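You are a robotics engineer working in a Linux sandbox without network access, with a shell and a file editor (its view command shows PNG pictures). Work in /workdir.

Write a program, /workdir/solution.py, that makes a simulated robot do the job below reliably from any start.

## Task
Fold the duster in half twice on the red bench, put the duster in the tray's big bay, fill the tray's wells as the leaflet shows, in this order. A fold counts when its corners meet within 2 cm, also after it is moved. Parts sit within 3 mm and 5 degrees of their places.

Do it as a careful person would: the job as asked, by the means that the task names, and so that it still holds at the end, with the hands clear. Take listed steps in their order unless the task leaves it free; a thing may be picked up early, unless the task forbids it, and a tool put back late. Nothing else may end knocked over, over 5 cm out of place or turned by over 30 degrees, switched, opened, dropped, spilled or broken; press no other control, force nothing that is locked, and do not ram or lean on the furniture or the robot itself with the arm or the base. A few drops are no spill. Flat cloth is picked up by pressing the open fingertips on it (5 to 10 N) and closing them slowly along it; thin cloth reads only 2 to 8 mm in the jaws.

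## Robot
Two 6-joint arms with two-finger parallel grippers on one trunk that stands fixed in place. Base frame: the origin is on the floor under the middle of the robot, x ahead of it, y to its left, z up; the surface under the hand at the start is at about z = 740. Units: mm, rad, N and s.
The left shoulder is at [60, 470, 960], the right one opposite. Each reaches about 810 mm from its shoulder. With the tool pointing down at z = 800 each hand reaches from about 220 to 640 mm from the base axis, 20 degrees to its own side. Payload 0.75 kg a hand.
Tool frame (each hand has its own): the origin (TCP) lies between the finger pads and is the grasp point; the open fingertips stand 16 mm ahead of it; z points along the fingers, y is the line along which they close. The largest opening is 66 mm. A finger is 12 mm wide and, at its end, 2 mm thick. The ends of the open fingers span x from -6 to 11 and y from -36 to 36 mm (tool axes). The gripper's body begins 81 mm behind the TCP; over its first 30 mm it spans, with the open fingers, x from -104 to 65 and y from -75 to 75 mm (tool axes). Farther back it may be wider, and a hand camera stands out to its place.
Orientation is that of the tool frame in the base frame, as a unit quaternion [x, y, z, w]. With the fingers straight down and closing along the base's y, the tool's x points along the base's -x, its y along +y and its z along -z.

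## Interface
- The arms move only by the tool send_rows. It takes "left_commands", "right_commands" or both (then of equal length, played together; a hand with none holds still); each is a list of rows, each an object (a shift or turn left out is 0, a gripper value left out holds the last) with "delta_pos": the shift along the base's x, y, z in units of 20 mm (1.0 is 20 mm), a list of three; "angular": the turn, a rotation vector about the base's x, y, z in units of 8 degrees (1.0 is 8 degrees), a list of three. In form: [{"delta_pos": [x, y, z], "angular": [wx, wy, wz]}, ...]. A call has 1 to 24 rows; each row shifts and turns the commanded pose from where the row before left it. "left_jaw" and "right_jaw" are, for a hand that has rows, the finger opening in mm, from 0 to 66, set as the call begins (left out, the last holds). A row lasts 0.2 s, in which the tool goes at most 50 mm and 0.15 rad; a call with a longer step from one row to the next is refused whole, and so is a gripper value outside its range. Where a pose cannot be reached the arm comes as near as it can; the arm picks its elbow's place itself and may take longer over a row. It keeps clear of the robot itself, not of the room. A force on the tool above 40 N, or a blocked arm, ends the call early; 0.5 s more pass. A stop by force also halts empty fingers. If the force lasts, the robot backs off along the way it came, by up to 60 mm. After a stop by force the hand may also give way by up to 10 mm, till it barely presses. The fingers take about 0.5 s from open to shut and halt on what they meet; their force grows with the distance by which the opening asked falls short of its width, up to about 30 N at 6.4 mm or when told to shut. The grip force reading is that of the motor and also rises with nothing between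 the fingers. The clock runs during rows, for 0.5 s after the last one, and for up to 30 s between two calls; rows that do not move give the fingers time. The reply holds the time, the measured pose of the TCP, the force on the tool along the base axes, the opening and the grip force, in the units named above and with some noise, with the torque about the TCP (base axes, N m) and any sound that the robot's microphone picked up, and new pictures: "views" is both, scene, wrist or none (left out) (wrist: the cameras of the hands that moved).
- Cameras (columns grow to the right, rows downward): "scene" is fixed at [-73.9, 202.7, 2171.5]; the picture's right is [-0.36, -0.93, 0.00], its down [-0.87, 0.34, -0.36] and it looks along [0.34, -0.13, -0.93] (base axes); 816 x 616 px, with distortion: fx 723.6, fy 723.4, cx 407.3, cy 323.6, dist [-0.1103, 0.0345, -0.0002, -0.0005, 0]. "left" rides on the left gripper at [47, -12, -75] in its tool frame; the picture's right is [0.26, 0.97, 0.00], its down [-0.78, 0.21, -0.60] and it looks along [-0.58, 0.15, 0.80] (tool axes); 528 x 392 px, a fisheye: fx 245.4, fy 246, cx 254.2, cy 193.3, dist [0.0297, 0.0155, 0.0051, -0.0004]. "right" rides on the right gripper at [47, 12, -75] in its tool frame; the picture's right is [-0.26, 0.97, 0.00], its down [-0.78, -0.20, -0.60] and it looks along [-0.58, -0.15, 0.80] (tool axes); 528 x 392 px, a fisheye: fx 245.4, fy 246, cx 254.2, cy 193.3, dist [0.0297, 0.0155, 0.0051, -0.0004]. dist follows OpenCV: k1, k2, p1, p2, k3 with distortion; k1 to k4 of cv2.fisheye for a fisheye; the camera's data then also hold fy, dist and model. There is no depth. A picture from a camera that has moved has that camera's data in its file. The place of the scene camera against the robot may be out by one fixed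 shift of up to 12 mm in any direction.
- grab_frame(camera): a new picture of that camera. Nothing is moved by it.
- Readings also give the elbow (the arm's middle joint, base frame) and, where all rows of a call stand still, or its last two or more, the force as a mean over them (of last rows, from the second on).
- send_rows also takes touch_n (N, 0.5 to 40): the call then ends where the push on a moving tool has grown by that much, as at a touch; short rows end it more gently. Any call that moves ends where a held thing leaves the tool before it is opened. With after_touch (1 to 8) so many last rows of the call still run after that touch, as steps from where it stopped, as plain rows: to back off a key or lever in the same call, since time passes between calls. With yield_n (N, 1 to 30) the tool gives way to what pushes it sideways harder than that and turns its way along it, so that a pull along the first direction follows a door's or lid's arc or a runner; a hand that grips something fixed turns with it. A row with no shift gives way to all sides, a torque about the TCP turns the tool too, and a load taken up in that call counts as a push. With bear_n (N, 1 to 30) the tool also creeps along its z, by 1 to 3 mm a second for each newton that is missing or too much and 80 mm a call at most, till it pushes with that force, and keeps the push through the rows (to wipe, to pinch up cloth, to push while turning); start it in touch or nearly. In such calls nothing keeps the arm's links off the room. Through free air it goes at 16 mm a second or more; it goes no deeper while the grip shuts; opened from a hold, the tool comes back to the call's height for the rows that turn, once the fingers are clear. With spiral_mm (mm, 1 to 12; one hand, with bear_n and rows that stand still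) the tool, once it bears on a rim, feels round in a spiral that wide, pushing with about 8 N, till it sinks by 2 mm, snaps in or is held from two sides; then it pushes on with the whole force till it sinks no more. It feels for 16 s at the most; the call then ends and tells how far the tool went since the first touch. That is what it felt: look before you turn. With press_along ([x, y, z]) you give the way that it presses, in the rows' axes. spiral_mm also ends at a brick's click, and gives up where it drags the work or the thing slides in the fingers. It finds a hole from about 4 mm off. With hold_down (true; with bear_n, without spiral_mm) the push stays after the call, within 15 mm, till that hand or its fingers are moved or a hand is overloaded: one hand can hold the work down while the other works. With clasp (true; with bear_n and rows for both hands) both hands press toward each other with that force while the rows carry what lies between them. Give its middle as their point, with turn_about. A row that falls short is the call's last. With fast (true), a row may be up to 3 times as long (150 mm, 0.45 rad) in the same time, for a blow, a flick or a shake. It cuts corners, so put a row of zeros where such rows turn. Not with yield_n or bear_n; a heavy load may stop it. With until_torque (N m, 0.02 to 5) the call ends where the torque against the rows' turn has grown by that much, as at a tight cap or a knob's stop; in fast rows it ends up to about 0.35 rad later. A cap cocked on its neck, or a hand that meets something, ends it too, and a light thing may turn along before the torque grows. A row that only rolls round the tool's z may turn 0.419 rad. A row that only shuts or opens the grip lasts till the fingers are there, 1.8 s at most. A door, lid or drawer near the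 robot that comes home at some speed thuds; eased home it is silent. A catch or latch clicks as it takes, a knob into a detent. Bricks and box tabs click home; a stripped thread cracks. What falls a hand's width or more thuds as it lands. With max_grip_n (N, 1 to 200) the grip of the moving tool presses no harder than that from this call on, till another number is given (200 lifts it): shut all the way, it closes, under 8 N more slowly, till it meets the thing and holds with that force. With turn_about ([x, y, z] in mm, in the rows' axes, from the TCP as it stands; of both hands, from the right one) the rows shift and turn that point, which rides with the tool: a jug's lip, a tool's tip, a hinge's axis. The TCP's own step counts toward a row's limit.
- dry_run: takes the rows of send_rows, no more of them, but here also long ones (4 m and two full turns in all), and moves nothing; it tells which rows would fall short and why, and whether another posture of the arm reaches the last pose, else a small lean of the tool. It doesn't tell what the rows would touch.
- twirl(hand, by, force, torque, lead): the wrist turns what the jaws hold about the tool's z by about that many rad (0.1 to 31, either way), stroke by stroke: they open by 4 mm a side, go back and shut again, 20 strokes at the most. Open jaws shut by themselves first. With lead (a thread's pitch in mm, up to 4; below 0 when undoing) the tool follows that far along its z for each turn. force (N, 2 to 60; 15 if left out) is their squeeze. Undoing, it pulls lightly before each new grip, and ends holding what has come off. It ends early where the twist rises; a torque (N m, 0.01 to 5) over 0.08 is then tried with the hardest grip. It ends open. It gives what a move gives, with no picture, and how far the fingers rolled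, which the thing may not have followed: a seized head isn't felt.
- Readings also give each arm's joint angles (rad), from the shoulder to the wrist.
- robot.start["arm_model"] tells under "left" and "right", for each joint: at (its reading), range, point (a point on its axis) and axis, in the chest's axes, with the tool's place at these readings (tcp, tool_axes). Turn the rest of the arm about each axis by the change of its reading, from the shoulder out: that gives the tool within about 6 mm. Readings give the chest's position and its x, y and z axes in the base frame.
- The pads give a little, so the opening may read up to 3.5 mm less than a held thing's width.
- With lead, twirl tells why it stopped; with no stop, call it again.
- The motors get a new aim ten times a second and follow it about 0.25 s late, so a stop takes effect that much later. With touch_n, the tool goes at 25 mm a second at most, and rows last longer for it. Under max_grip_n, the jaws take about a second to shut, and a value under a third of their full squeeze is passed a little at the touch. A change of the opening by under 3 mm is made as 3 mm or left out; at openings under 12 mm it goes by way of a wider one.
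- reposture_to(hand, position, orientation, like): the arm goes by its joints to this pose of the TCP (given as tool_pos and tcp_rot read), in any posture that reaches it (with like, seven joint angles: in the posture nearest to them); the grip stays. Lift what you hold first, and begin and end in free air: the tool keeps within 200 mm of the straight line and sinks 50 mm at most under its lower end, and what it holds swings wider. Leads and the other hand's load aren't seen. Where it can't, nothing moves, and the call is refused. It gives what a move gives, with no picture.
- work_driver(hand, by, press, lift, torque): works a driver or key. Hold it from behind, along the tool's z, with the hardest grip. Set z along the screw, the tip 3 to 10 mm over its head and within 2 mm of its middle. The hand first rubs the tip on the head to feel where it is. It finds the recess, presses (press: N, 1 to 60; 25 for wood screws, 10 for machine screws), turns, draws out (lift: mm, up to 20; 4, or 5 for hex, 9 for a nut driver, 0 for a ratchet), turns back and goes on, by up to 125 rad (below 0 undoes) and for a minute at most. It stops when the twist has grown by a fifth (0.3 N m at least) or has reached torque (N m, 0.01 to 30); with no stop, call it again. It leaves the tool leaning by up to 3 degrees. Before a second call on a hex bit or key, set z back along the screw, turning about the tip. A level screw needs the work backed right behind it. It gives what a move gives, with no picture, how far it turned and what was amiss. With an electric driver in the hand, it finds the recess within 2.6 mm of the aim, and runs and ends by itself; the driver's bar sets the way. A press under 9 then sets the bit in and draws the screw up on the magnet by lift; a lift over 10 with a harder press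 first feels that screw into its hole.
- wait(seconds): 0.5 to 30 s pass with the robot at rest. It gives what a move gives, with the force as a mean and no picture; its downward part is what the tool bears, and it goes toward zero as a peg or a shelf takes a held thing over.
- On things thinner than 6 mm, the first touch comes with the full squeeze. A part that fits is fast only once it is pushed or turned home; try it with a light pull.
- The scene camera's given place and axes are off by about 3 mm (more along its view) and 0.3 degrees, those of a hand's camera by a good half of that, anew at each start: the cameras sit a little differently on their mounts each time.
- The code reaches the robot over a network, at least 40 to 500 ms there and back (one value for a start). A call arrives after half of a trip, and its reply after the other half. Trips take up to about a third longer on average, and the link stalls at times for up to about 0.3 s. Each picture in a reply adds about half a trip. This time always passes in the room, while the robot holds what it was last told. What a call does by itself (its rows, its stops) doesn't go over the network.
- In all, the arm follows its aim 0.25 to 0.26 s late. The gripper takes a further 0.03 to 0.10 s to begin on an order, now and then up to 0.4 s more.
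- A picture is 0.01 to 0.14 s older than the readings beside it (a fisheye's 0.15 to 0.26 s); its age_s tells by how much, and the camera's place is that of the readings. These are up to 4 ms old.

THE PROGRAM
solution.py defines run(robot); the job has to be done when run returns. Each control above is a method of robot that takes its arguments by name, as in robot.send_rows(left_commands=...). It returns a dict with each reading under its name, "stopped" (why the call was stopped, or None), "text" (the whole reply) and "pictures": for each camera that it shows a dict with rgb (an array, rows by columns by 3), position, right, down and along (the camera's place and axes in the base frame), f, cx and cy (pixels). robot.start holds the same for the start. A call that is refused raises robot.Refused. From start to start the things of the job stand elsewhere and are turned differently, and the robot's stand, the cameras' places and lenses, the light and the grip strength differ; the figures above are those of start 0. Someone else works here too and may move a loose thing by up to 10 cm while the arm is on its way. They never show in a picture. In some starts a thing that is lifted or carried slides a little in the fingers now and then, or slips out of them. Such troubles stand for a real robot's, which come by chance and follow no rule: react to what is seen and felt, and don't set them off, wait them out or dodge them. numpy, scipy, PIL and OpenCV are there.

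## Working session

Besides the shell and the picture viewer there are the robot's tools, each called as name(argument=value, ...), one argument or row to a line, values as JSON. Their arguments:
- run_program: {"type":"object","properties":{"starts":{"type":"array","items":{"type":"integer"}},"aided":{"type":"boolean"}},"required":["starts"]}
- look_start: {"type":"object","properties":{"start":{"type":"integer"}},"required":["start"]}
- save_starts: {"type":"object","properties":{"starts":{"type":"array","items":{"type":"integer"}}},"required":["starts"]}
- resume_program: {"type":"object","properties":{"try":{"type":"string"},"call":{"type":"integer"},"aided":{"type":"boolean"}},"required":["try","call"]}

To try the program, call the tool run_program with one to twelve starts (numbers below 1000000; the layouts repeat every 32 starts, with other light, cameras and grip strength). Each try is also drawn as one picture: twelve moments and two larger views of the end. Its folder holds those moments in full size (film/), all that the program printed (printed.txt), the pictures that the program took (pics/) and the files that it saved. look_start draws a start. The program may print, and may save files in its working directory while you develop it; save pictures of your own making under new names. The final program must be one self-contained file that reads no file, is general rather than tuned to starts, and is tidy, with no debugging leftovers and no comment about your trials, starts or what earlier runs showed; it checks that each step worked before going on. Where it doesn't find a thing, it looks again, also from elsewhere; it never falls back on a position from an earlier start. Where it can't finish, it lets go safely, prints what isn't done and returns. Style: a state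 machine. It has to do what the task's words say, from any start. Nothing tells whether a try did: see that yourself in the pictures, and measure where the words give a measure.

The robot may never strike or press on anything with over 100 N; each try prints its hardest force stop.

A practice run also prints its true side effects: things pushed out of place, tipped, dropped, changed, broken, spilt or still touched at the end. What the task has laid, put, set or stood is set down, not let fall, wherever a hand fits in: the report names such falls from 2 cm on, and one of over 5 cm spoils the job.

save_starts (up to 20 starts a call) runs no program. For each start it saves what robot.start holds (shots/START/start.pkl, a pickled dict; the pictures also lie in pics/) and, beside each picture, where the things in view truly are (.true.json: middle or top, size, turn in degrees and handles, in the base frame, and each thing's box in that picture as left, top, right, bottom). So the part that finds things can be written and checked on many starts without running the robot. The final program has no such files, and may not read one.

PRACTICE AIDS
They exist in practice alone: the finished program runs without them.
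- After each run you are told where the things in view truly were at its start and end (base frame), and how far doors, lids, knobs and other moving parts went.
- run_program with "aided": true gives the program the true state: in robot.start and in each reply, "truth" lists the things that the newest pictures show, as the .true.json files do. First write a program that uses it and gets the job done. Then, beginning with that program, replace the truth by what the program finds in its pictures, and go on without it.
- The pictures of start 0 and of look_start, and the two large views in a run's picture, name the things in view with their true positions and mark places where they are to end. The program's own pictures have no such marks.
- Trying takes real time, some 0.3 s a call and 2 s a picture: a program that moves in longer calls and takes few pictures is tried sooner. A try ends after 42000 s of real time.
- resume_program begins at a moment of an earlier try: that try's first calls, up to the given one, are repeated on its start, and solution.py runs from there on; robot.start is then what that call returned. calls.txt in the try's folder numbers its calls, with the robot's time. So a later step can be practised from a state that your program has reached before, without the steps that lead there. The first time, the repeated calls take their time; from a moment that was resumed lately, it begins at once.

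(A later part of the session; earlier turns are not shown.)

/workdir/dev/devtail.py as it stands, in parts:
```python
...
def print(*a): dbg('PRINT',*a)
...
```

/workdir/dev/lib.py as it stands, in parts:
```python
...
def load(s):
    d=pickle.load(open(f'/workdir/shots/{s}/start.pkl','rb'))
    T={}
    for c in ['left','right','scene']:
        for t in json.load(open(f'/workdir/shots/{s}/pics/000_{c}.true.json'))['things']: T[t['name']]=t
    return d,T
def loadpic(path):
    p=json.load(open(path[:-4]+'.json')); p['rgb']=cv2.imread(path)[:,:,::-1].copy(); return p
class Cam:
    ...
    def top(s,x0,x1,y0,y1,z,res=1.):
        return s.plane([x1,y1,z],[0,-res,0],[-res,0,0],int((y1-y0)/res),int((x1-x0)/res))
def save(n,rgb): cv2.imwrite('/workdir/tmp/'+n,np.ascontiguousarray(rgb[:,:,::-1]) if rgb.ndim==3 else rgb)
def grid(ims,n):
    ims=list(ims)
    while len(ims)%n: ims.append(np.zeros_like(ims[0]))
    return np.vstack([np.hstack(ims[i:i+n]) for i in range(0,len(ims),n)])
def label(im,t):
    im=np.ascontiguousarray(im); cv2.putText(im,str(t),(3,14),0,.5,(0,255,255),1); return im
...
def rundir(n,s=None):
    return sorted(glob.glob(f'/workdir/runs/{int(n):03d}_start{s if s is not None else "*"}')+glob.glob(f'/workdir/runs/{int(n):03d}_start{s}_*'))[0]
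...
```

run_program(
  starts=[202,203,204,205,206,207,208,209,210,211,212,213],
)

```text
start 202: the program ran to its end; ended at 2578 s after 1252 calls; force stops 0; side effects: none; picture: runs/061_start202/film.png
truly, at the start (base frame, mm): duster middle [499.0, 65.0, 754.0], its own corners [[417.0, 141.0, 741.0], [467.0, 45.0, 741.0], [614.0, -48.0, 741.0], [439.0, 87.0, 763.0]], 28% lying open; red bench top [590.0, 0.0, 740.0], turned -90.0 degrees; tray's big bay top [531.0, -305.0, 748.0], turned -90.0 degrees; oil bottle middle [690.0, 176.0, 785.0], turned 150.0 degrees; beeswax tin middle [459.0, 516.0, 758.0], turned 24.0 degrees; soap bottle middle [603.0, 442.0, 785.0], turned 71.0 degrees; black filler stick middle [543.0, 288.0, 768.0], turned -166.0 degrees; red filler stick middle [363.0, 277.0, 768.0], turned 127.0 degrees; cream filler stick middle [579.0, 365.0, 768.0], turned 99.0 degrees; cork rubber middle [664.0, 379.0, 765.0], turned -111.0 degrees; wooden kit tray middle [468.0, -305.0, 756.0], turned -90.0 degrees
truly, at the end (base frame, mm): duster middle [523.0, -316.0, 752.0], its own corners [[448.0, -251.0, 758.0], [444.0, -249.0, 753.0], [439.0, -251.0, 750.0], [441.0, -250.0, 749.0]], 25% lying open; red bench top [590.0, 0.0, 740.0], turned -90.0 degrees; tray's big bay top [531.0, -305.0, 748.0], turned -90.0 degrees; oil bottle middle [388.0, -237.0, 793.0], turned 115.0 degrees; beeswax tin middle [388.0, -306.0, 766.0], turned -46.0 degrees; soap bottle middle [388.0, -373.0, 793.0], turned 14.0 degrees; black filler stick middle [324.0, -225.0, 776.0], turned 90.0 degrees; red filler stick middle [324.0, -268.0, 776.0], turned 89.0 degrees; cream filler stick middle [322.0, -311.0, 776.0], turned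 0.0 degrees; cork rubber middle [324.0, -371.0, 773.0], turned -90.0 degrees; wooden kit tray middle [468.0, -305.0, 756.0], turned -90.0 degrees
spread: the left hand does not hold the duster
shake_out: the right hand does not hold the duster
fold_again: the left hand does not hold both plies fast
shake_out: the right hand does not hold the duster
shake_out: the duster trails no corner
shake_out: the duster is not where it was
shake_out: the right hand does not hold the duster
shake_out: the right hand does not hold the duster
The kit is packed.

start 203: the program ran to its end; ended at 5860 s after 2642 calls; force stops 0; side effects: none; picture: runs/061_start203/film.png
truly, at the start (base frame, mm): duster middle [461.0, -91.0, 758.0], its own corners [[450.0, 31.0, 741.0], [466.0, -70.0, 740.0], [528.0, -226.0, 741.0], [384.0, -91.0, 741.0]], 29% lying open; red bench top [590.0, -100.0, 740.0], turned -90.0 degrees; tray's big bay top [531.0, -405.0, 748.0], turned -90.0 degrees; oil bottle middle [527.0, 158.0, 785.0], turned -33.0 degrees; beeswax tin middle [344.0, 168.0, 758.0], turned 42.0 degrees; soap bottle middle [449.0, 376.0, 785.0], turned -34.0 degrees; black filler stick middle [667.0, 164.0, 768.0], turned 91.0 degrees; red filler stick middle [337.0, 231.0, 768.0], turned -103.0 degrees; cream filler stick middle [663.0, 209.0, 768.0], turned 154.0 degrees; cork rubber middle [398.0, 271.0, 765.0], turned 41.0 degrees; wooden kit tray middle [468.0, -405.0, 756.0], turned -90.0 degrees
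truly, at the end (base frame, mm): duster middle [525.0, -421.0, 751.0], its own corners [[448.0, -354.0, 760.0], [446.0, -352.0, 753.0], [450.0, -346.0, 752.0], [452.0, -351.0, 757.0]], 26% lying open; red bench top [590.0, -100.0, 740.0], turned -90.0 degrees; tray's big bay top [535.0, -409.0, 748.0], turned -91.0 degrees; oil bottle middle [393.0, -338.0, 793.0], turned -57.0 degrees; beeswax tin middle [393.0, -405.0, 766.0], turned -41.0 degrees; soap bottle middle [392.0, -473.0, 793.0], turned -83.0 degrees; black filler stick middle [329.0, -324.0, 776.0], turned -1.0 degrees; red filler stick middle [327.0, -368.0, 776.0], turned 180.0 degrees; cream filler stick middle [327.0, -411.0, 776.0], turned 89.0 degrees; cork rubber middle [327.0, -470.0, 773.0], turned -91.0 degrees; wooden kit tray middle [472.0, -408.0, 756.0], turned -91.0 degrees
shake_out: the right hand does not hold the duster
shake_out: the duster trails no corner
shake_out: the right hand can't get hold of the duster's corner
shake_out: the left hand can't get hold of the duster's corner
shake_out: the duster trails no corner
shake_out: the duster trails no corner
shake_out: the right hand does not hold the duster
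shake_out: the right hand does not hold the duster
shake_out: the left hand does not hold the duster
shake_out: the duster trails no corner
spread: the right hand does not hold the duster
fold_once: the duster's trailing hem did not lie flat
fold_once: the duster's trailing hem did not lie flat
shake_out: the right hand does not hold the duster
fold_once: the duster's trailing hem did not lie flat
fold_again: the duster's edge is not where it should be
shake_out: the right hand can't get hold of the duster's corner
shake_out: the left hand can't get hold of the duster's corner
The kit is packed.

start 204: the program ran to its end; ended at 1011 s after 612 calls; force stops 0; side effects: none; picture: runs/061_start204/film.png
truly, at the start (base frame, mm): duster middle [470.0, -4.0, 755.0], its own corners [[437.0, 109.0, 741.0], [472.0, 14.0, 740.0], [531.0, -150.0, 741.0], [388.0, 0.0, 740.0]], 27% lying open; red bench top [590.0, 0.0, 740.0], turned -90.0 degrees; tray's big bay top [531.0, -305.0, 748.0], turned -90.0 degrees; oil bottle middle [346.0, 223.0, 785.0], turned 162.0 degrees; beeswax tin middle [572.0, 203.0, 758.0], turned 105.0 degrees; soap bottle middle [645.0, 260.0, 785.0], turned 106.0 degrees; black filler stick middle [409.0, 304.0, 768.0], turned 166.0 degrees; red filler stick middle [400.0, 238.0, 768.0], turned 155.0 degrees; cream filler stick middle [473.0, 355.0, 768.0], turned -91.0 degrees; cork rubber middle [543.0, 469.0, 765.0], turned 151.0 degrees; wooden kit tray middle [468.0, -305.0, 756.0], turned -90.0 degrees
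truly, at the end (base frame, mm): duster middle [528.0, -299.0, 751.0], its own corners [[458.0, -215.0, 752.0], [464.0, -224.0, 762.0], [459.0, -218.0, 757.0], [462.0, -215.0, 752.0]], 26% lying open; red bench top [590.0, 0.0, 740.0], turned -90.0 degrees; tray's big bay top [531.0, -305.0, 748.0], turned -90.0 degrees; oil bottle middle [387.0, -237.0, 793.0], turned 141.0 degrees; beeswax tin middle [388.0, -305.0, 766.0], turned 73.0 degrees; soap bottle middle [389.0, -373.0, 793.0], turned 64.0 degrees; black filler stick middle [322.0, -224.0, 776.0], turned 90.0 degrees; red filler stick middle [322.0, -268.0, 776.0], turned 180.0 degrees; cream filler stick middle [323.0, -312.0, 776.0], turned -180.0 degrees; cork rubber middle [323.0, -371.0, 773.0], turned 89.0 degrees; wooden kit tray middle [468.0, -305.0, 756.0], turned -90.0 degrees
The kit is packed.

start 205: the program ran to its end; ended at 2316 s after 1093 calls; force stops 0; side effects: none; picture: runs/061_start205/film.png
truly, at the start (base frame, mm): duster middle [554.0, -74.0, 752.0], its own corners [[519.0, 46.0, 743.0], [553.0, -48.0, 740.0], [617.0, -224.0, 741.0], [488.0, -77.0, 741.0]], 28% lying open; red bench top [590.0, -100.0, 740.0], turned -90.0 degrees; tray's big bay top [531.0, -405.0, 748.0], turned -90.0 degrees; oil bottle middle [626.0, 306.0, 785.0], turned 155.0 degrees; beeswax tin middle [334.0, 95.0, 758.0], turned 66.0 degrees; soap bottle middle [503.0, 103.0, 785.0], turned -113.0 degrees; black filler stick middle [556.0, 188.0, 768.0], turned 2.0 degrees; red filler stick middle [397.0, 130.0, 768.0], turned 45.0 degrees; cream filler stick middle [565.0, 377.0, 768.0], turned -165.0 degrees; cork rubber middle [381.0, 378.0, 765.0], turned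 2.0 degrees; wooden kit tray middle [468.0, -405.0, 756.0], turned -90.0 degrees
truly, at the end (base frame, mm): duster middle [532.0, -405.0, 751.0], its own corners [[462.0, -332.0, 765.0], [463.0, -326.0, 753.0], [463.0, -324.0, 755.0], [460.0, -329.0, 756.0]], 26% lying open; red bench top [590.0, -100.0, 740.0], turned -90.0 degrees; tray's big bay top [531.0, -405.0, 748.0], turned -90.0 degrees; oil bottle middle [388.0, -336.0, 793.0], turned 114.0 degrees; beeswax tin middle [388.0, -405.0, 766.0], turned 79.0 degrees; soap bottle middle [388.0, -472.0, 793.0], turned -128.0 degrees; black filler stick middle [323.0, -324.0, 776.0], turned -91.0 degrees; red filler stick middle [324.0, -367.0, 776.0], turned 1.0 degrees; cream filler stick middle [324.0, -411.0, 776.0], turned 90.0 degrees; cork rubber middle [324.0, -470.0, 773.0], turned 90.0 degrees; wooden kit tray middle [468.0, -405.0, 756.0], turned -90.0 degrees
shake_out: the right hand does not hold the duster
fold_again: the left hand does not hold both plies fast
fold_once: the duster's trailing hem did not lie flat
The kit is packed.

start 206: the program ran to its end; ended at 4962 s after 2046 calls; force stops 0; side effects: none; picture: runs/061_start206/film.png
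truly, at the start (base frame, mm): duster middle [515.0, -49.0, 753.0], its own corners [[457.0, 64.0, 741.0], [518.0, -9.0, 746.0], [634.0, -186.0, 741.0], [431.0, -58.0, 741.0]], 31% lying open; red bench top [590.0, -100.0, 740.0], turned -90.0 degrees; tray's big bay top [531.0, -405.0, 748.0], turned -90.0 degrees; oil bottle middle [456.0, 288.0, 785.0], turned -108.0 degrees; beeswax tin middle [553.0, 159.0, 758.0], turned -35.0 degrees; soap bottle middle [585.0, 289.0, 785.0], turned 151.0 degrees; black filler stick middle [312.0, 20.0, 768.0], turned 64.0 degrees; red filler stick middle [324.0, 274.0, 768.0], turned -66.0 degrees; cream filler stick middle [384.0, 115.0, 768.0], turned -67.0 degrees; cork rubber middle [490.0, 398.0, 765.0], turned 55.0 degrees
truly, at the end (base frame, mm): duster middle [522.0, -415.0, 752.0], its own corners [[442.0, -348.0, 759.0], [441.0, -346.0, 755.0], [446.0, -339.0, 754.0], [442.0, -347.0, 754.0]], 26% lying open; red bench top [590.0, -100.0, 740.0], turned -90.0 degrees; tray's big bay top [533.0, -405.0, 748.0], turned -90.0 degrees; oil bottle middle [390.0, -336.0, 793.0], turned -145.0 degrees; beeswax tin middle [389.0, -406.0, 766.0], turned -65.0 degrees; soap bottle middle [391.0, -473.0, 793.0], turned 111.0 degrees; black filler stick middle [326.0, -325.0, 776.0], turned 0.0 degrees; red filler stick middle [325.0, -368.0, 776.0], turned -90.0 degrees; cream filler stick middle [325.0, -411.0, 776.0], turned -91.0 degrees; cork rubber middle [326.0, -472.0, 773.0], turned 89.0 degrees; wooden kit tray middle [470.0, -405.0, 756.0], turned -90.0 degrees
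shake_out: the right hand does not hold the duster
fold_once: the duster's edge is not where it should be
shake_out: the right hand does not hold the duster
shake_out: the duster trails no corner
fold_once: the duster's trailing hem did not lie flat
fold_once: the duster's trailing hem did not lie flat
The kit is packed.

start 207: the program ran to its end; ended at 1837 s after 987 calls; force stops 1, the hardest at 40 N; side effects: none; picture: runs/061_start207/film.png
truly, at the start (base frame, mm): duster middle [456.0, 40.0, 757.0], its own corners [[419.0, 146.0, 741.0], [447.0, 49.0, 741.0], [510.0, -114.0, 741.0], [407.0, 86.0, 743.0]], 27% lying open; red bench top [590.0, 0.0, 740.0], turned -90.0 degrees; tray's big bay top [531.0, -305.0, 748.0], turned -90.0 degrees; oil bottle middle [726.0, 278.0, 785.0], turned 133.0 degrees; beeswax tin middle [312.0, 276.0, 758.0], turned 134.0 degrees; soap bottle middle [534.0, 452.0, 785.0], turned -15.0 degrees; black filler stick middle [645.0, 395.0, 768.0], turned -81.0 degrees; red filler stick middle [324.0, 357.0, 768.0], turned 19.0 degrees; cream filler stick middle [486.0, 330.0, 768.0], turned -73.0 degrees; cork rubber middle [452.0, 254.0, 765.0], turned -163.0 degrees; wooden kit tray middle [468.0, -305.0, 756.0], turned -90.0 degrees
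truly, at the end (base frame, mm): duster middle [525.0, -314.0, 752.0], its own corners [[447.0, -248.0, 756.0], [440.0, -251.0, 749.0], [440.0, -249.0, 750.0], [459.0, -261.0, 759.0]], 26% lying open; red bench top [590.0, 0.0, 740.0], turned -90.0 degrees; tray's big bay top [531.0, -305.0, 748.0], turned -90.0 degrees; oil bottle middle [389.0, -237.0, 793.0], turned 96.0 degrees; beeswax tin middle [389.0, -306.0, 766.0], turned 120.0 degrees; soap bottle middle [389.0, -373.0, 793.0], turned -76.0 degrees; black filler stick middle [323.0, -225.0, 776.0], turned -180.0 degrees; red filler stick middle [322.0, -268.0, 776.0], turned -91.0 degrees; cream filler stick middle [323.0, -311.0, 776.0], turned -180.0 degrees; cork rubber middle [323.0, -370.0, 773.0], turned -90.0 degrees; wooden kit tray middle [468.0, -305.0, 756.0], turned -90.0 degrees
shake_out: the right hand does not hold the duster
shake_out: the duster trails no corner
shake_out: the duster trails no corner
shake_out: the right hand can't get hold of the duster's corner
The kit is packed.

start 208: the program ran to its end; ended at 7808 s after 3438 calls; force stops 3, the hardest at 46 N; side effects: none; picture: runs/061_start208/film.png
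truly, at the start (base frame, mm): duster middle [525.0, 27.0, 756.0], its own corners [[452.0, 119.0, 741.0], [517.0, 39.0, 740.0], [660.0, -94.0, 741.0], [448.0, 34.0, 741.0]], 31% lying open; red bench top [590.0, 0.0, 740.0], turned -90.0 degrees; tray's big bay top [531.0, -305.0, 748.0], turned -90.0 degrees; oil bottle middle [406.0, 319.0, 785.0], turned 51.0 degrees; beeswax tin middle [569.0, 432.0, 758.0], turned -21.0 degrees; soap bottle middle [728.0, 327.0, 785.0], turned -93.0 degrees; black filler stick middle [396.0, 506.0, 768.0], turned 160.0 degrees; red filler stick middle [283.0, 247.0, 768.0], turned 100.0 degrees; cream filler stick middle [327.0, 408.0, 768.0], turned 51.0 degrees; cork rubber middle [520.0, 256.0, 765.0], turned -58.0 degrees; wooden kit tray middle [468.0, -305.0, 756.0], turned -90.0 degrees
truly, at the end (base frame, mm): duster middle [489.0, 39.0, 760.0], its own corners [[427.0, 10.0, 741.0], [428.0, 4.0, 746.0], [556.0, -8.0, 762.0], [421.0, 20.0, 741.0]], 22% lying open; red bench top [590.0, 0.0, 740.0], turned -90.0 degrees; tray's big bay top [531.0, -305.0, 748.0], turned -90.0 degrees; oil bottle middle [396.0, 357.0, 785.0], turned 53.0 degrees; beeswax tin middle [569.0, 432.0, 758.0], turned -21.0 degrees; soap bottle middle [728.0, 327.0, 785.0], turned -93.0 degrees; black filler stick middle [396.0, 506.0, 768.0], turned 160.0 degrees; red filler stick middle [319.0, 515.0, 768.0], turned 101.0 degrees; cream filler stick middle [327.0, 408.0, 768.0], turned 51.0 degrees; cork rubber middle [502.0, 496.0, 765.0], turned 4.0 degrees; wooden kit tray middle [468.0, -305.0, 756.0], turned -90.0 degrees
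shake_out: the right hand does not hold the duster
shake_out: the left hand does not hold the duster
shake_out: the right hand can't get hold of the duster's corner
shake_out: the left hand does not hold the duster
fold_again: the left hand does not hold both plies fast
shake_out: the right hand does not hold the duster
shake_out: the left hand does not hold the duster
shake_out: the left hand can't get hold of the duster's corner
shake_out: the right hand does not hold the duster
spread: the left hand does not hold the duster
spread: the left hand does not hold the duster
shake_out: the right hand does not hold the duster
shake_out: the right hand does not hold the duster
spread: the right hand does not hold the duster
shake_out: the left hand can't get hold of the duster's corner
shake_out: the left hand can't get hold of the duster's corner
shake_out: the duster trails no corner
shake_out: the duster trails no corner
fold_again: the duster's edge is not where it should be
spread: the left hand does not hold the duster
shake_out: the right hand does not hold the duster
fold_once: the duster's trailing hem did not lie flat
shake_out: the right hand does not hold the duster
fold_again: the duster's edge is not where it should be
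fold_again: the duster's edge is not where it should be
fold_again: the left hand does not hold both plies fast
fold_again: the duster's edge is not where it should be
fold_again: the hands can't get at the duster's edges
fold_again: the hands can't get at the duster's edges
spread: the duster's edge is not where it should be
spread: the duster's edge is not where it should be
shake_out: the right hand can't get hold of the duster's corner
shake_out: the duster trails no corner
Not done: the duster is not folded and in the big bay; the beeswax tin is not in its well; the soap bottle is not in its well; the oil bottle is not in its well; the cork rubber is not in its well; the cream filler stick is not in its well; the red filler stick is not in its well; the black filler stick is not in its well

start 209: the program ran to its end; ended at 9644 s after 4491 calls; force stops 2, the hardest at 44 N; side effects: none; picture: runs/061_start209/film.png
truly, at the start (base frame, mm): duster middle [503.0, -114.0, 754.0], its own corners [[458.0, -2.0, 741.0], [503.0, -95.0, 741.0], [600.0, -250.0, 741.0], [422.0, -106.0, 741.0]], 30% lying open; red bench top [590.0, -150.0, 740.0], turned -90.0 degrees; tray's big bay top [531.0, -455.0, 748.0], turned -90.0 degrees; oil bottle middle [652.0, 97.0, 785.0], turned -73.0 degrees; beeswax tin middle [569.0, 59.0, 758.0], turned 42.0 degrees; soap bottle middle [401.0, 235.0, 785.0], turned 127.0 degrees; black filler stick middle [321.0, 101.0, 768.0], turned -40.0 degrees; red filler stick middle [451.0, 358.0, 768.0], turned 53.0 degrees; cream filler stick middle [537.0, 229.0, 768.0], turned 13.0 degrees; cork rubber middle [293.0, 340.0, 765.0], turned -12.0 degrees; wooden kit tray middle [468.0, -455.0,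 756.0], turned -90.0 degrees
truly, at the end (base frame, mm): duster middle [534.0, -454.0, 752.0], its own corners [[458.0, -382.0, 759.0], [458.0, -383.0, 757.0], [470.0, -390.0, 769.0], [481.0, -374.0, 756.0]], 26% lying open; red bench top [590.0, -150.0, 740.0], turned -90.0 degrees; tray's big bay top [531.0, -455.0, 748.0], turned -90.0 degrees; beeswax tin middle [388.0, -456.0, 766.0], turned 21.0 degrees; soap bottle middle [387.0, -524.0, 793.0], turned 96.0 degrees; black filler stick middle [323.0, -375.0, 776.0], turned -91.0 degrees; red filler stick middle [323.0, -419.0, 776.0], turned 1.0 degrees; cream filler stick middle [323.0, -462.0, 776.0], turned -89.0 degrees; cork rubber middle [324.0, -520.0, 773.0], turned -90.0 degrees; wooden kit tray middle [468.0, -455.0, 756.0], turned -90.0 degrees
shake_out: the right hand does not hold the duster
spread: the duster's edge is not where it should be
spread: the duster's edge is not where it should be
fold_once: the duster's trailing hem did not lie flat
fold_once: the duster's trailing hem did not lie flat
spread: the right hand does not hold the duster
spread: the right hand does not hold the duster
fold_once: the duster's trailing hem did not lie flat
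shake_out: the left hand can't get hold of the duster's corner
shake_out: the left hand can't get hold of the duster's corner
fold_once: the duster's trailing hem did not lie flat
fold_once: the duster's trailing hem did not lie flat
fold_once: the duster's trailing hem did not lie flat
spread: the left hand does not hold the duster
fold_once: the duster's trailing hem did not lie flat
fold_once: the duster's trailing hem did not lie flat
shake_out: the right hand can't get hold of the duster's corner
shake_out: the right hand does not hold the duster
fold_again: the hands can't get at the duster's edges
shake_out: the right hand can't get hold of the duster's corner
shake_out: the left hand can't get hold of the duster's corner
shake_out: the right hand does not hold the duster
spread: the duster's edge is not where it should be
spread: the duster's edge is not where it should be
spread: the left hand does not hold the duster
fold_once: the duster's trailing hem did not lie flat
fold_once: the duster's trailing hem did not lie flat
fold_once: the duster's trailing hem did not lie flat
fold_once: the duster's trailing hem did not lie flat
fold_once: the duster's trailing hem did not lie flat
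fold_once: the duster's trailing hem did not lie flat
shake_out: the duster is not where it was
shake_out: the duster trails no corner
fold_once: the duster's trailing hem did not lie flat
The kit is packed.

start 210: the program ran to its end; ended at 1575 s after 928 calls; force stops 0; side effects: none; picture: runs/061_start210/film.png
truly, at the start (base frame, mm): duster middle [531.0, -23.0, 756.0], its own corners [[486.0, 87.0, 741.0], [523.0, -11.0, 741.0], [608.0, -185.0, 741.0], [490.0, 14.0, 743.0]], 29% lying open; red bench top [640.0, -50.0, 740.0], turned -90.0 degrees; tray's big bay top [581.0, -355.0, 748.0], turned -90.0 degrees; oil bottle middle [527.0, 276.0, 785.0], turned 114.0 degrees; beeswax tin middle [413.0, 464.0, 758.0], turned -5.0 degrees; soap bottle middle [644.0, 410.0, 785.0], turned -152.0 degrees; black filler stick middle [677.0, 144.0, 768.0], turned -142.0 degrees; red filler stick middle [519.0, 167.0, 768.0], turned -74.0 degrees; cream filler stick middle [758.0, 321.0, 768.0], turned -99.0 degrees; cork rubber middle [412.0, 259.0, 765.0], turned 180.0 degrees; wooden kit tray middle [518.0, -355.0, 756.0], turned -90.0 degrees
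truly, at the end (base frame, mm): duster middle [594.0, -338.0, 752.0], its own corners [[538.0, -257.0, 769.0], [541.0, -249.0, 762.0], [537.0, -249.0, 754.0], [536.0, -247.0, 752.0]], 26% lying open; red bench top [640.0, -50.0, 740.0], turned -90.0 degrees; tray's big bay top [581.0, -355.0, 748.0], turned -90.0 degrees; oil bottle middle [438.0, -286.0, 793.0], turned 82.0 degrees; beeswax tin middle [439.0, -356.0, 766.0], turned -23.0 degrees; soap bottle middle [437.0, -423.0, 793.0], turned 167.0 degrees; black filler stick middle [372.0, -275.0, 776.0], turned 180.0 degrees; red filler stick middle [374.0, -318.0, 776.0], turned -91.0 degrees; cream filler stick middle [374.0, -360.0, 776.0], turned 179.0 degrees; cork rubber middle [373.0, -422.0, 773.0], turned 90.0 degrees; wooden kit tray middle [518.0, -355.0, 756.0], turned -90.0 degrees
shake_out: the duster trails no corner
fold_again: the left hand does not hold both plies fast
seat: the beeswax tin has swung too far in the jaws
The kit is packed.

start 211: the program ran to its end; ended at 6955 s after 3113 calls; force stops 0; side effects: none; picture: runs/061_start211/film.png
truly, at the start (base frame, mm): duster middle [525.0, -107.0, 755.0], its own corners [[499.0, 6.0, 741.0], [537.0, -79.0, 741.0], [556.0, -251.0, 741.0], [450.0, -110.0, 741.0]], 28% lying open; red bench top [590.0, -100.0, 740.0], turned -90.0 degrees; tray's big bay top [531.0, -405.0, 748.0], turned -90.0 degrees; oil bottle middle [423.0, 275.0, 785.0], turned 57.0 degrees; beeswax tin middle [441.0, 82.0, 758.0], turned 17.0 degrees; soap bottle middle [375.0, 424.0, 785.0], turned 87.0 degrees; black filler stick middle [508.0, 115.0, 768.0], turned 85.0 degrees; red filler stick middle [316.0, 266.0,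 768.0], turned 120.0 degrees; cream filler stick middle [306.0, 213.0, 768.0], turned 142.0 degrees; cork rubber middle [612.0, 219.0, 765.0], turned -144.0 degrees; wooden kit tray middle [468.0, -405.0, 756.0], turned -90.0 degrees
truly, at the end (base frame, mm): duster middle [524.0, -412.0, 752.0], its own corners [[449.0, -338.0, 764.0], [442.0, -348.0, 753.0], [440.0, -344.0, 755.0], [450.0, -340.0, 761.0]], 25% lying open; red bench top [590.0, -100.0, 740.0], turned -90.0 degrees; tray's big bay top [531.0, -405.0, 748.0], turned -90.0 degrees; oil bottle middle [388.0, -336.0, 793.0], turned 31.0 degrees; beeswax tin middle [388.0, -405.0, 766.0], turned -75.0 degrees; soap bottle middle [388.0, -472.0, 793.0], turned 41.0 degrees; black filler stick middle [323.0, -325.0, 776.0], turned 0.0 degrees; red filler stick middle [322.0, -367.0, 776.0], turned 90.0 degrees; cream filler stick middle [324.0, -412.0, 776.0], turned 90.0 degrees; cork rubber middle [322.0, -472.0, 773.0], turned -89.0 degrees; wooden kit tray middle [468.0, -405.0, 756.0], turned -90.0 degrees
shake_out: the right hand can't get hold of the duster's corner
shake_out: the left hand can't get hold of the duster's corner
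shake_out: the right hand does not hold the duster
shake_out: the right hand does not hold the duster
spread: the left hand does not hold the duster
fold_once: the duster's trailing hem did not lie flat
shake_out: the right hand does not hold the duster
fold_once: the duster's trailing hem did not lie flat
fold_once: the duster's trailing hem did not lie flat
fold_once: the duster's trailing hem did not lie flat
fold_once: the duster's trailing hem did not lie flat
spread: the right hand does not hold the duster
fold_once: the duster's trailing hem did not lie flat
fold_once: the duster's trailing hem did not lie flat
shake_out: the right hand does not hold the duster
fold_once: the duster's trailing hem did not lie flat
fold_once: the duster's trailing hem did not lie flat
fold_once: the duster's trailing hem did not lie flat
fold_once: the duster's trailing hem did not lie flat
fold_once: the duster's trailing hem did not lie flat
fold_once: the duster's trailing hem did not lie flat
shake_out: the left hand can't get hold of the duster's corner
shake_out: the right hand does not hold the duster
fold_once: the duster's trailing hem did not lie flat
The kit is packed.

start 212: the program ran to its end; ended at 9618 s after 3760 calls; force stops 0; side effects: none; picture: runs/061_start212/film.png
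truly, at the start (base frame, mm): duster middle [462.0, 29.0, 756.0], its own corners [[459.0, 164.0, 741.0], [483.0, 65.0, 741.0], [529.0, -130.0, 741.0], [409.0, 46.0, 741.0]], 31% lying open; red bench top [590.0, 0.0, 740.0], turned -90.0 degrees; tray's big bay top [531.0, -305.0, 748.0], turned -90.0 degrees; oil bottle middle [299.0, 344.0, 785.0], turned -74.0 degrees; beeswax tin middle [331.0, 259.0, 758.0], turned -4.0 degrees; soap bottle middle [385.0, 165.0, 785.0], turned -54.0 degrees; black filler stick middle [532.0, 403.0, 768.0], turned -118.0 degrees; red filler stick middle [600.0, 329.0, 768.0], turned 14.0 degrees; cream filler stick middle [674.0, 453.0, 768.0], turned 167.0 degrees; cork rubber middle [563.0, 500.0, 765.0], turned 77.0 degrees; wooden kit tray middle [468.0, -305.0, 756.0], turned -90.0 degrees
truly, at the end (base frame, mm): duster middle [518.0, -312.0, 751.0], its own corners [[443.0, -246.0, 762.0], [461.0, -239.0, 760.0], [444.0, -240.0, 756.0], [440.0, -240.0, 749.0]], 26% lying open; red bench top [590.0, 0.0, 740.0], turned -90.0 degrees; tray's big bay top [531.0, -305.0, 748.0], turned -90.0 degrees; oil bottle middle [388.0, -236.0, 793.0], turned -101.0 degrees; beeswax tin middle [389.0, -304.0, 766.0], turned -27.0 degrees; soap bottle middle [388.0, -372.0, 793.0], turned -69.0 degrees; black filler stick middle [323.0, -226.0, 776.0], turned -180.0 degrees; red filler stick middle [323.0, -267.0, 776.0], turned -90.0 degrees; cream filler stick middle [324.0, -312.0, 776.0], turned 89.0 degrees; cork rubber middle [324.0, -370.0, 773.0], turned 90.0 degrees; wooden kit tray middle [468.0, -305.0, 756.0], turned -90.0 degrees
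spread: the right hand does not hold the duster
fold_once: the duster's trailing hem did not lie flat
fold_once: the left hand does not hold the duster
fold_again: the hands can't get at the duster's edges
spread: the left hand does not hold the duster
fold_again: the left hand does not hold both plies fast
spread: the left hand does not hold the duster
fold_once: the duster's trailing hem did not lie flat
fold_once: the duster's trailing hem did not lie flat
fold_once: the duster's trailing hem did not lie flat
fold_again: the duster's edge is not where it should be
fold_once: the duster's trailing hem did not lie flat
shake_out: the right hand does not hold the duster
shake_out: the right hand can't get hold of the duster's corner
shake_out: the left hand can't get hold of the duster's corner
shake_out: the right hand can't get hold of the duster's corner
shake_out: the duster trails no corner
fold_once: the duster's trailing hem did not lie flat
fold_once: the duster's trailing hem did not lie flat
fold_once: the duster's trailing hem did not lie flat
fold_once: the duster's trailing hem did not lie flat
spread: the left hand does not hold the duster
fold_once: the duster's trailing hem did not lie flat
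fold_once: the duster's trailing hem did not lie flat
fold_once: the duster's trailing hem did not lie flat
spread: the right hand does not hold the duster
spread: the right hand does not hold the duster
fold_once: the duster's trailing hem did not lie flat
fold_once: the duster's trailing hem did not lie flat
fold_once: the duster's trailing hem did not lie flat
The kit is packed.

start 213: the program ran to its end; ended at 1218 s after 735 calls; force stops 0; side effects: none; picture: runs/061_start213/film.png
truly, at the start (base frame, mm): duster middle [623.0, -59.0, 757.0], its own corners [[571.0, 30.0, 741.0], [616.0, -45.0, 741.0], [713.0, -195.0, 741.0], [572.0, -4.0, 768.0]], 25% lying open; red bench top [640.0, -50.0, 740.0], turned -90.0 degrees; tray's big bay top [581.0, -355.0, 748.0], turned -90.0 degrees; oil bottle middle [707.0, 234.0, 785.0], turned 40.0 degrees; beeswax tin middle [457.0, 79.0, 758.0], turned 98.0 degrees; soap bottle middle [686.0, 149.0, 785.0], turned 84.0 degrees; black filler stick middle [498.0, 291.0, 768.0], turned -166.0 degrees; red filler stick middle [344.0, 390.0, 768.0], turned -56.0 degrees; cream filler stick middle [428.0, 244.0, 768.0], turned 144.0 degrees; cork rubber middle [359.0, 288.0, 765.0], turned 159.0 degrees; wooden kit tray middle [518.0, -355.0, 756.0], turned -90.0 degrees
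truly, at the end (base frame, mm): duster middle [572.0, -368.0, 751.0], its own corners [[488.0, -300.0, 752.0], [494.0, -300.0, 760.0], [491.0, -303.0, 762.0], [492.0, -302.0, 749.0]], 26% lying open; red bench top [640.0, -50.0, 740.0], turned -90.0 degrees; tray's big bay top [580.0, -355.0, 748.0], turned -90.0 degrees; oil bottle middle [437.0, -287.0, 793.0], turned 7.0 degrees; soap bottle middle [437.0, -423.0, 793.0], turned 15.0 degrees; black filler stick middle [372.0, -274.0, 776.0], turned 90.0 degrees; red filler stick middle [372.0, -318.0, 776.0], turned -90.0 degrees; cream filler stick middle [372.0, -361.0, 776.0], turned 90.0 degrees; cork rubber middle [373.0, -421.0, 773.0], turned 90.0 degrees; wooden kit tray middle [517.0, -355.0, 756.0], turned -90.0 degrees
seat: the beeswax tin has swung too far in the jaws
The kit is packed.
```

```bash
cd /workdir/dev; cp ../solution.py final_061.py; rm -rf src_v12; cp -r src src_v12; du -sh /workdir ../runs/061_start209; ls ../runs/061_start209 ../runs/061_start209/pics | head -20; head -c 600 ../runs/061_start209/calls.txt; cat > sp.py <<'E'
import sys,json,numpy as np
for l in sys.stdin:
    s,c=l.split(None,1);C=np.array(json.loads(c),float);n=np.linalg.norm
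    print(s,'all %.1f adj %.1f 2d %.1f'%(n(C[:,None]-C,axis=-1).max(),n(C-np.roll(C,1,0),axis=-1).max(),n((C[:,None]-C)[...,:2],axis=-1).max()))
E
python3 sp.py <<'E'
202 [[448.0, -251.0, 758.0], [444.0, -249.0, 753.0], [439.0, -251.0, 750.0], [441.0, -250.0, 749.0]]
203 [[448.0, -354.0, 760.0], [446.0, -352.0, 753.0], [450.0, -346.0, 752.0], [452.0, -351.0, 757.0]]
204 [[458.0, -215.0, 752.0], [464.0, -224.0, 762.0], [459.0, -218.0, 757.0], [462.0, -215.0, 752.0]]
205 [[462.0, -332.0, 765.0], [463.0, -326.0, 753.0], [463.0, -324.0, 755.0], [460.0, -329.0, 756.0]]
206 [[442.0, -348.0, 759.0], [441.0, -346.0, 755.0], [446.0, -339.0, 754.0], [442.0, -347.0, 754.0]]
207 [[447.0, -248.0, 756.0], [440.0, -251.0, 749.0], [440.0, -249.0, 750.0], [459.0, -261.0, 759.0]]
209 [[458.0, -382.0, 759.0], [458.0, -383.0, 757.0], [470.0, -390.0, 769.0], [481.0, -374.0, 756.0]]
210 [[538.0, -257.0, 769.0], [541.0, -249.0, 762.0], [537.0, -249.0, 754.0], [536.0, -247.0, 752.0]]
211 [[449.0, -338.0, 764.0], [442.0, -348.0, 753.0], [440.0, -344.0, 755.0], [450.0, -340.0, 761.0]]
212 [[443.0, -246.0, 762.0], [461.0, -239.0, 760.0], [444.0, -240.0, 756.0], [440.0, -240.0, 749.0]]
213 [[488.0, -300.0, 752.0], [494.0, -300.0, 760.0], [491.0, -303.0, 762.0], [492.0, -302.0, 749.0]]
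E
```

```text
7.4G	/workdir
../runs/061_start209:
calls.txt
film
film.png
pics
printed.txt
solution.py

../runs/061_start209/pics:
000_left.json
000_left.png
000_right.json
000_right.png
000_scene.json
000_scene.png
002_left.json
002_left.png
003_right.json
003_right.png
006_left.json
1 3.0 s send_rows
2 3.1 s grab_frame
3 3.2 s grab_frame
4 6.3 s send_rows
5 6.3 s grab_frame
6 6.5 s grab_frame
7 8.1 s send_rows
8 8.2 s grab_frame
9 8.3 s grab_frame
10 8.5 s grab_frame
11 13.3 s send_rows
12 13.4 s grab_frame
13 13.5 s grab_frame
14 16.4 s send_rows
15 16.4 s grab_frame
16 16.6 s grab_frame
17 20.7 s send_rows
18 24.4 s send_rows
19 24.5 s grab_frame
20 24.6 s grab_frame
21 28.1 s send_rows
22 28.2 s grab_frame
23 28.3 s grab_frame
24 32.8 s send_rows
25 32.9 s grab_frame
26 33.0 s grab_frame
27 36.5 s send_rows
28 39.9 s send_rows
29 40.0 s grab_frame
30 40.1 s grab_frame
202 all 12.0 adj 11.4 2d 9.0
203 all 11.5 adj 7.5 2d 8.2
204 all 14.7 adj 14.7 2d 10.8
205 all 13.5 adj 13.5 2d 8.1
206 all 11.0 adj 8.9 2d 9.8
207 all 24.2 adj 24.2 2d 22.5
209 all 24.7 adj 24.5 2d 24.7
210 all 19.8 adj 19.8 2d 10.2
211 all 16.4 adj 16.4 2d 12.2
212 all 23.7 adj 19.4 2d 21.0
213 all 13.1 adj 13.1 2d 6.0
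```

```bash
cd /workdir/dev; cat ../runs/061_start211/pics/002_left.json; echo; du -sh ../runs/061_start*/pics | tr '\n' ' '; cat > p1.py <<'E'
from lib import *
import sys,os,re
def pics(run,st):
    d=rundir(run,st);T={int(l.split()[0]):float(l.split()[1]) for l in open(d+'/calls.txt')}
    out=[]
    for f in glob.glob(d+'/pics/*.json'):
        n,c=os.path.basename(f)[:-5].split('_');j=json.load(open(f));out.append(dict(n=int(n),cam=c,f=f[:-5]+'.png',p=np.array(j['position']),al=np.array(j['along']),t=T.get(int(n),0)))
    return sorted(out,key=lambda o:o['n'])
def sees(P):
    return [P[i] for i in range(2,len(P)) if P[i]['cam']=='scene' and P[i-1]['cam']=='right' and P[i-2]['cam']=='left' and P[i-2]['p'][2]>1100]
if __name__=='__main__':
    P=pics(sys.argv[1],sys.argv[2]);S=sees(P);print(len(S));a=int(sys.argv[3])
    ims=[label(Cam(loadpic(o['f'])).top(250,690,-150,290,742,2.8),f"{o['n']}") for o in S[a:a+80]]
    save('a.png',grid(ims,10))
E
python3 p1.py 61 212 0
```

```text
{"position": [328.6, 293.9, 1112.4], "right": [0.5023, 0.8647, 0.0031], "down": [0.6967, -0.4069, 0.5908], "along": [0.5121, -0.2946, -0.8068], "f": 245.4, "cx": 254.2, "cy": 193.3, "fy": 246.0, "dist": [0.0297, 0.0155, 0.0051, -0.0004], "model": "fisheye", "age_s": 0.202}
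120M	../runs/061_start202/pics 255M	../runs/061_start203/pics 49M	../runs/061_start204/pics 88M	../runs/061_start205/pics 193M	../runs/061_start206/pics 91M	../runs/061_start207/pics 339M	../runs/061_start208/pics 381M	../runs/061_start209/pics 76M	../runs/061_start210/pics 265M	../runs/061_start211/pics 363M	../runs/061_start212/pics 53M	../runs/061_start213/pics 125
```

View /workdir/tmp/a.png

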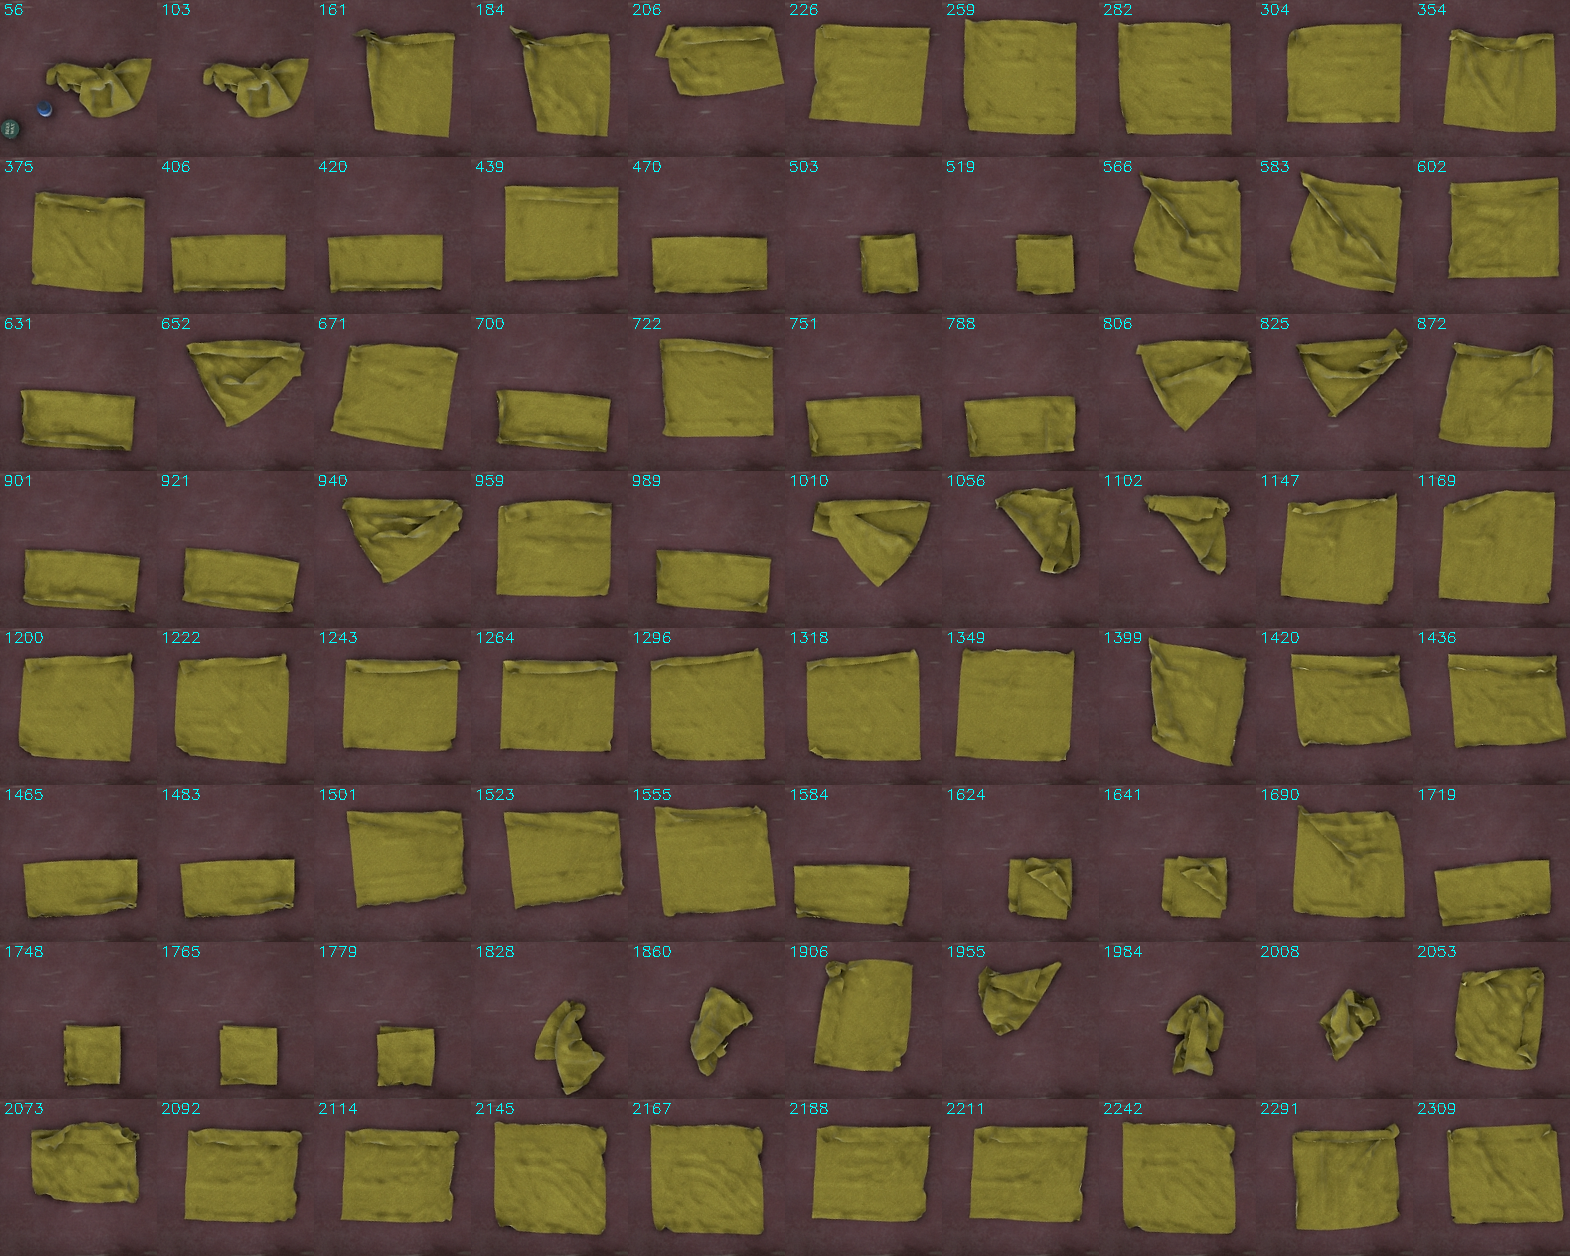

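```bash
cd /workdir/dev; cat > p2.py <<'E'
from p1 import *
def nears(P):
    # pairs of close looks that follow a see
    out=[]
    for i in range(2,len(P)-2):
        if P[i]['cam']=='scene' and P[i-2]['p'][2]>1100 and P[i+1]['cam']=='left' and P[i+2]['cam']=='right' and P[i+1]['n']==P[i]['n']+2 and 880<P[i+1]['p'][2]<940: out.append((P[i],P[i+1],P[i+2]))
    return out
if __name__=='__main__':
    ims=[]
    for a in sys.argv[1:]:
        st,lo,hi=map(int,a.split(':'))
        for s,l,r in nears(pics(61,st)):
            if lo<=s['n']<=hi:
                for o in(l,r):
                    im=loadpic(o['f'])['rgb'];x=250 if o['cam']=='left' else 255
                    ims.append(label(cv2.resize(im[30:160,x-65:x+65],None,fx=1.5,fy=1.5,interpolation=cv2.INTER_CUBIC),f"{st} {s['n']}"))
    save('a.png',grid(ims[:56],8));print(len(ims))
E
python3 p2.py 212:220:310 212:1140:1350 212:2090:2250 211:1500:2200
```

```text
86
```

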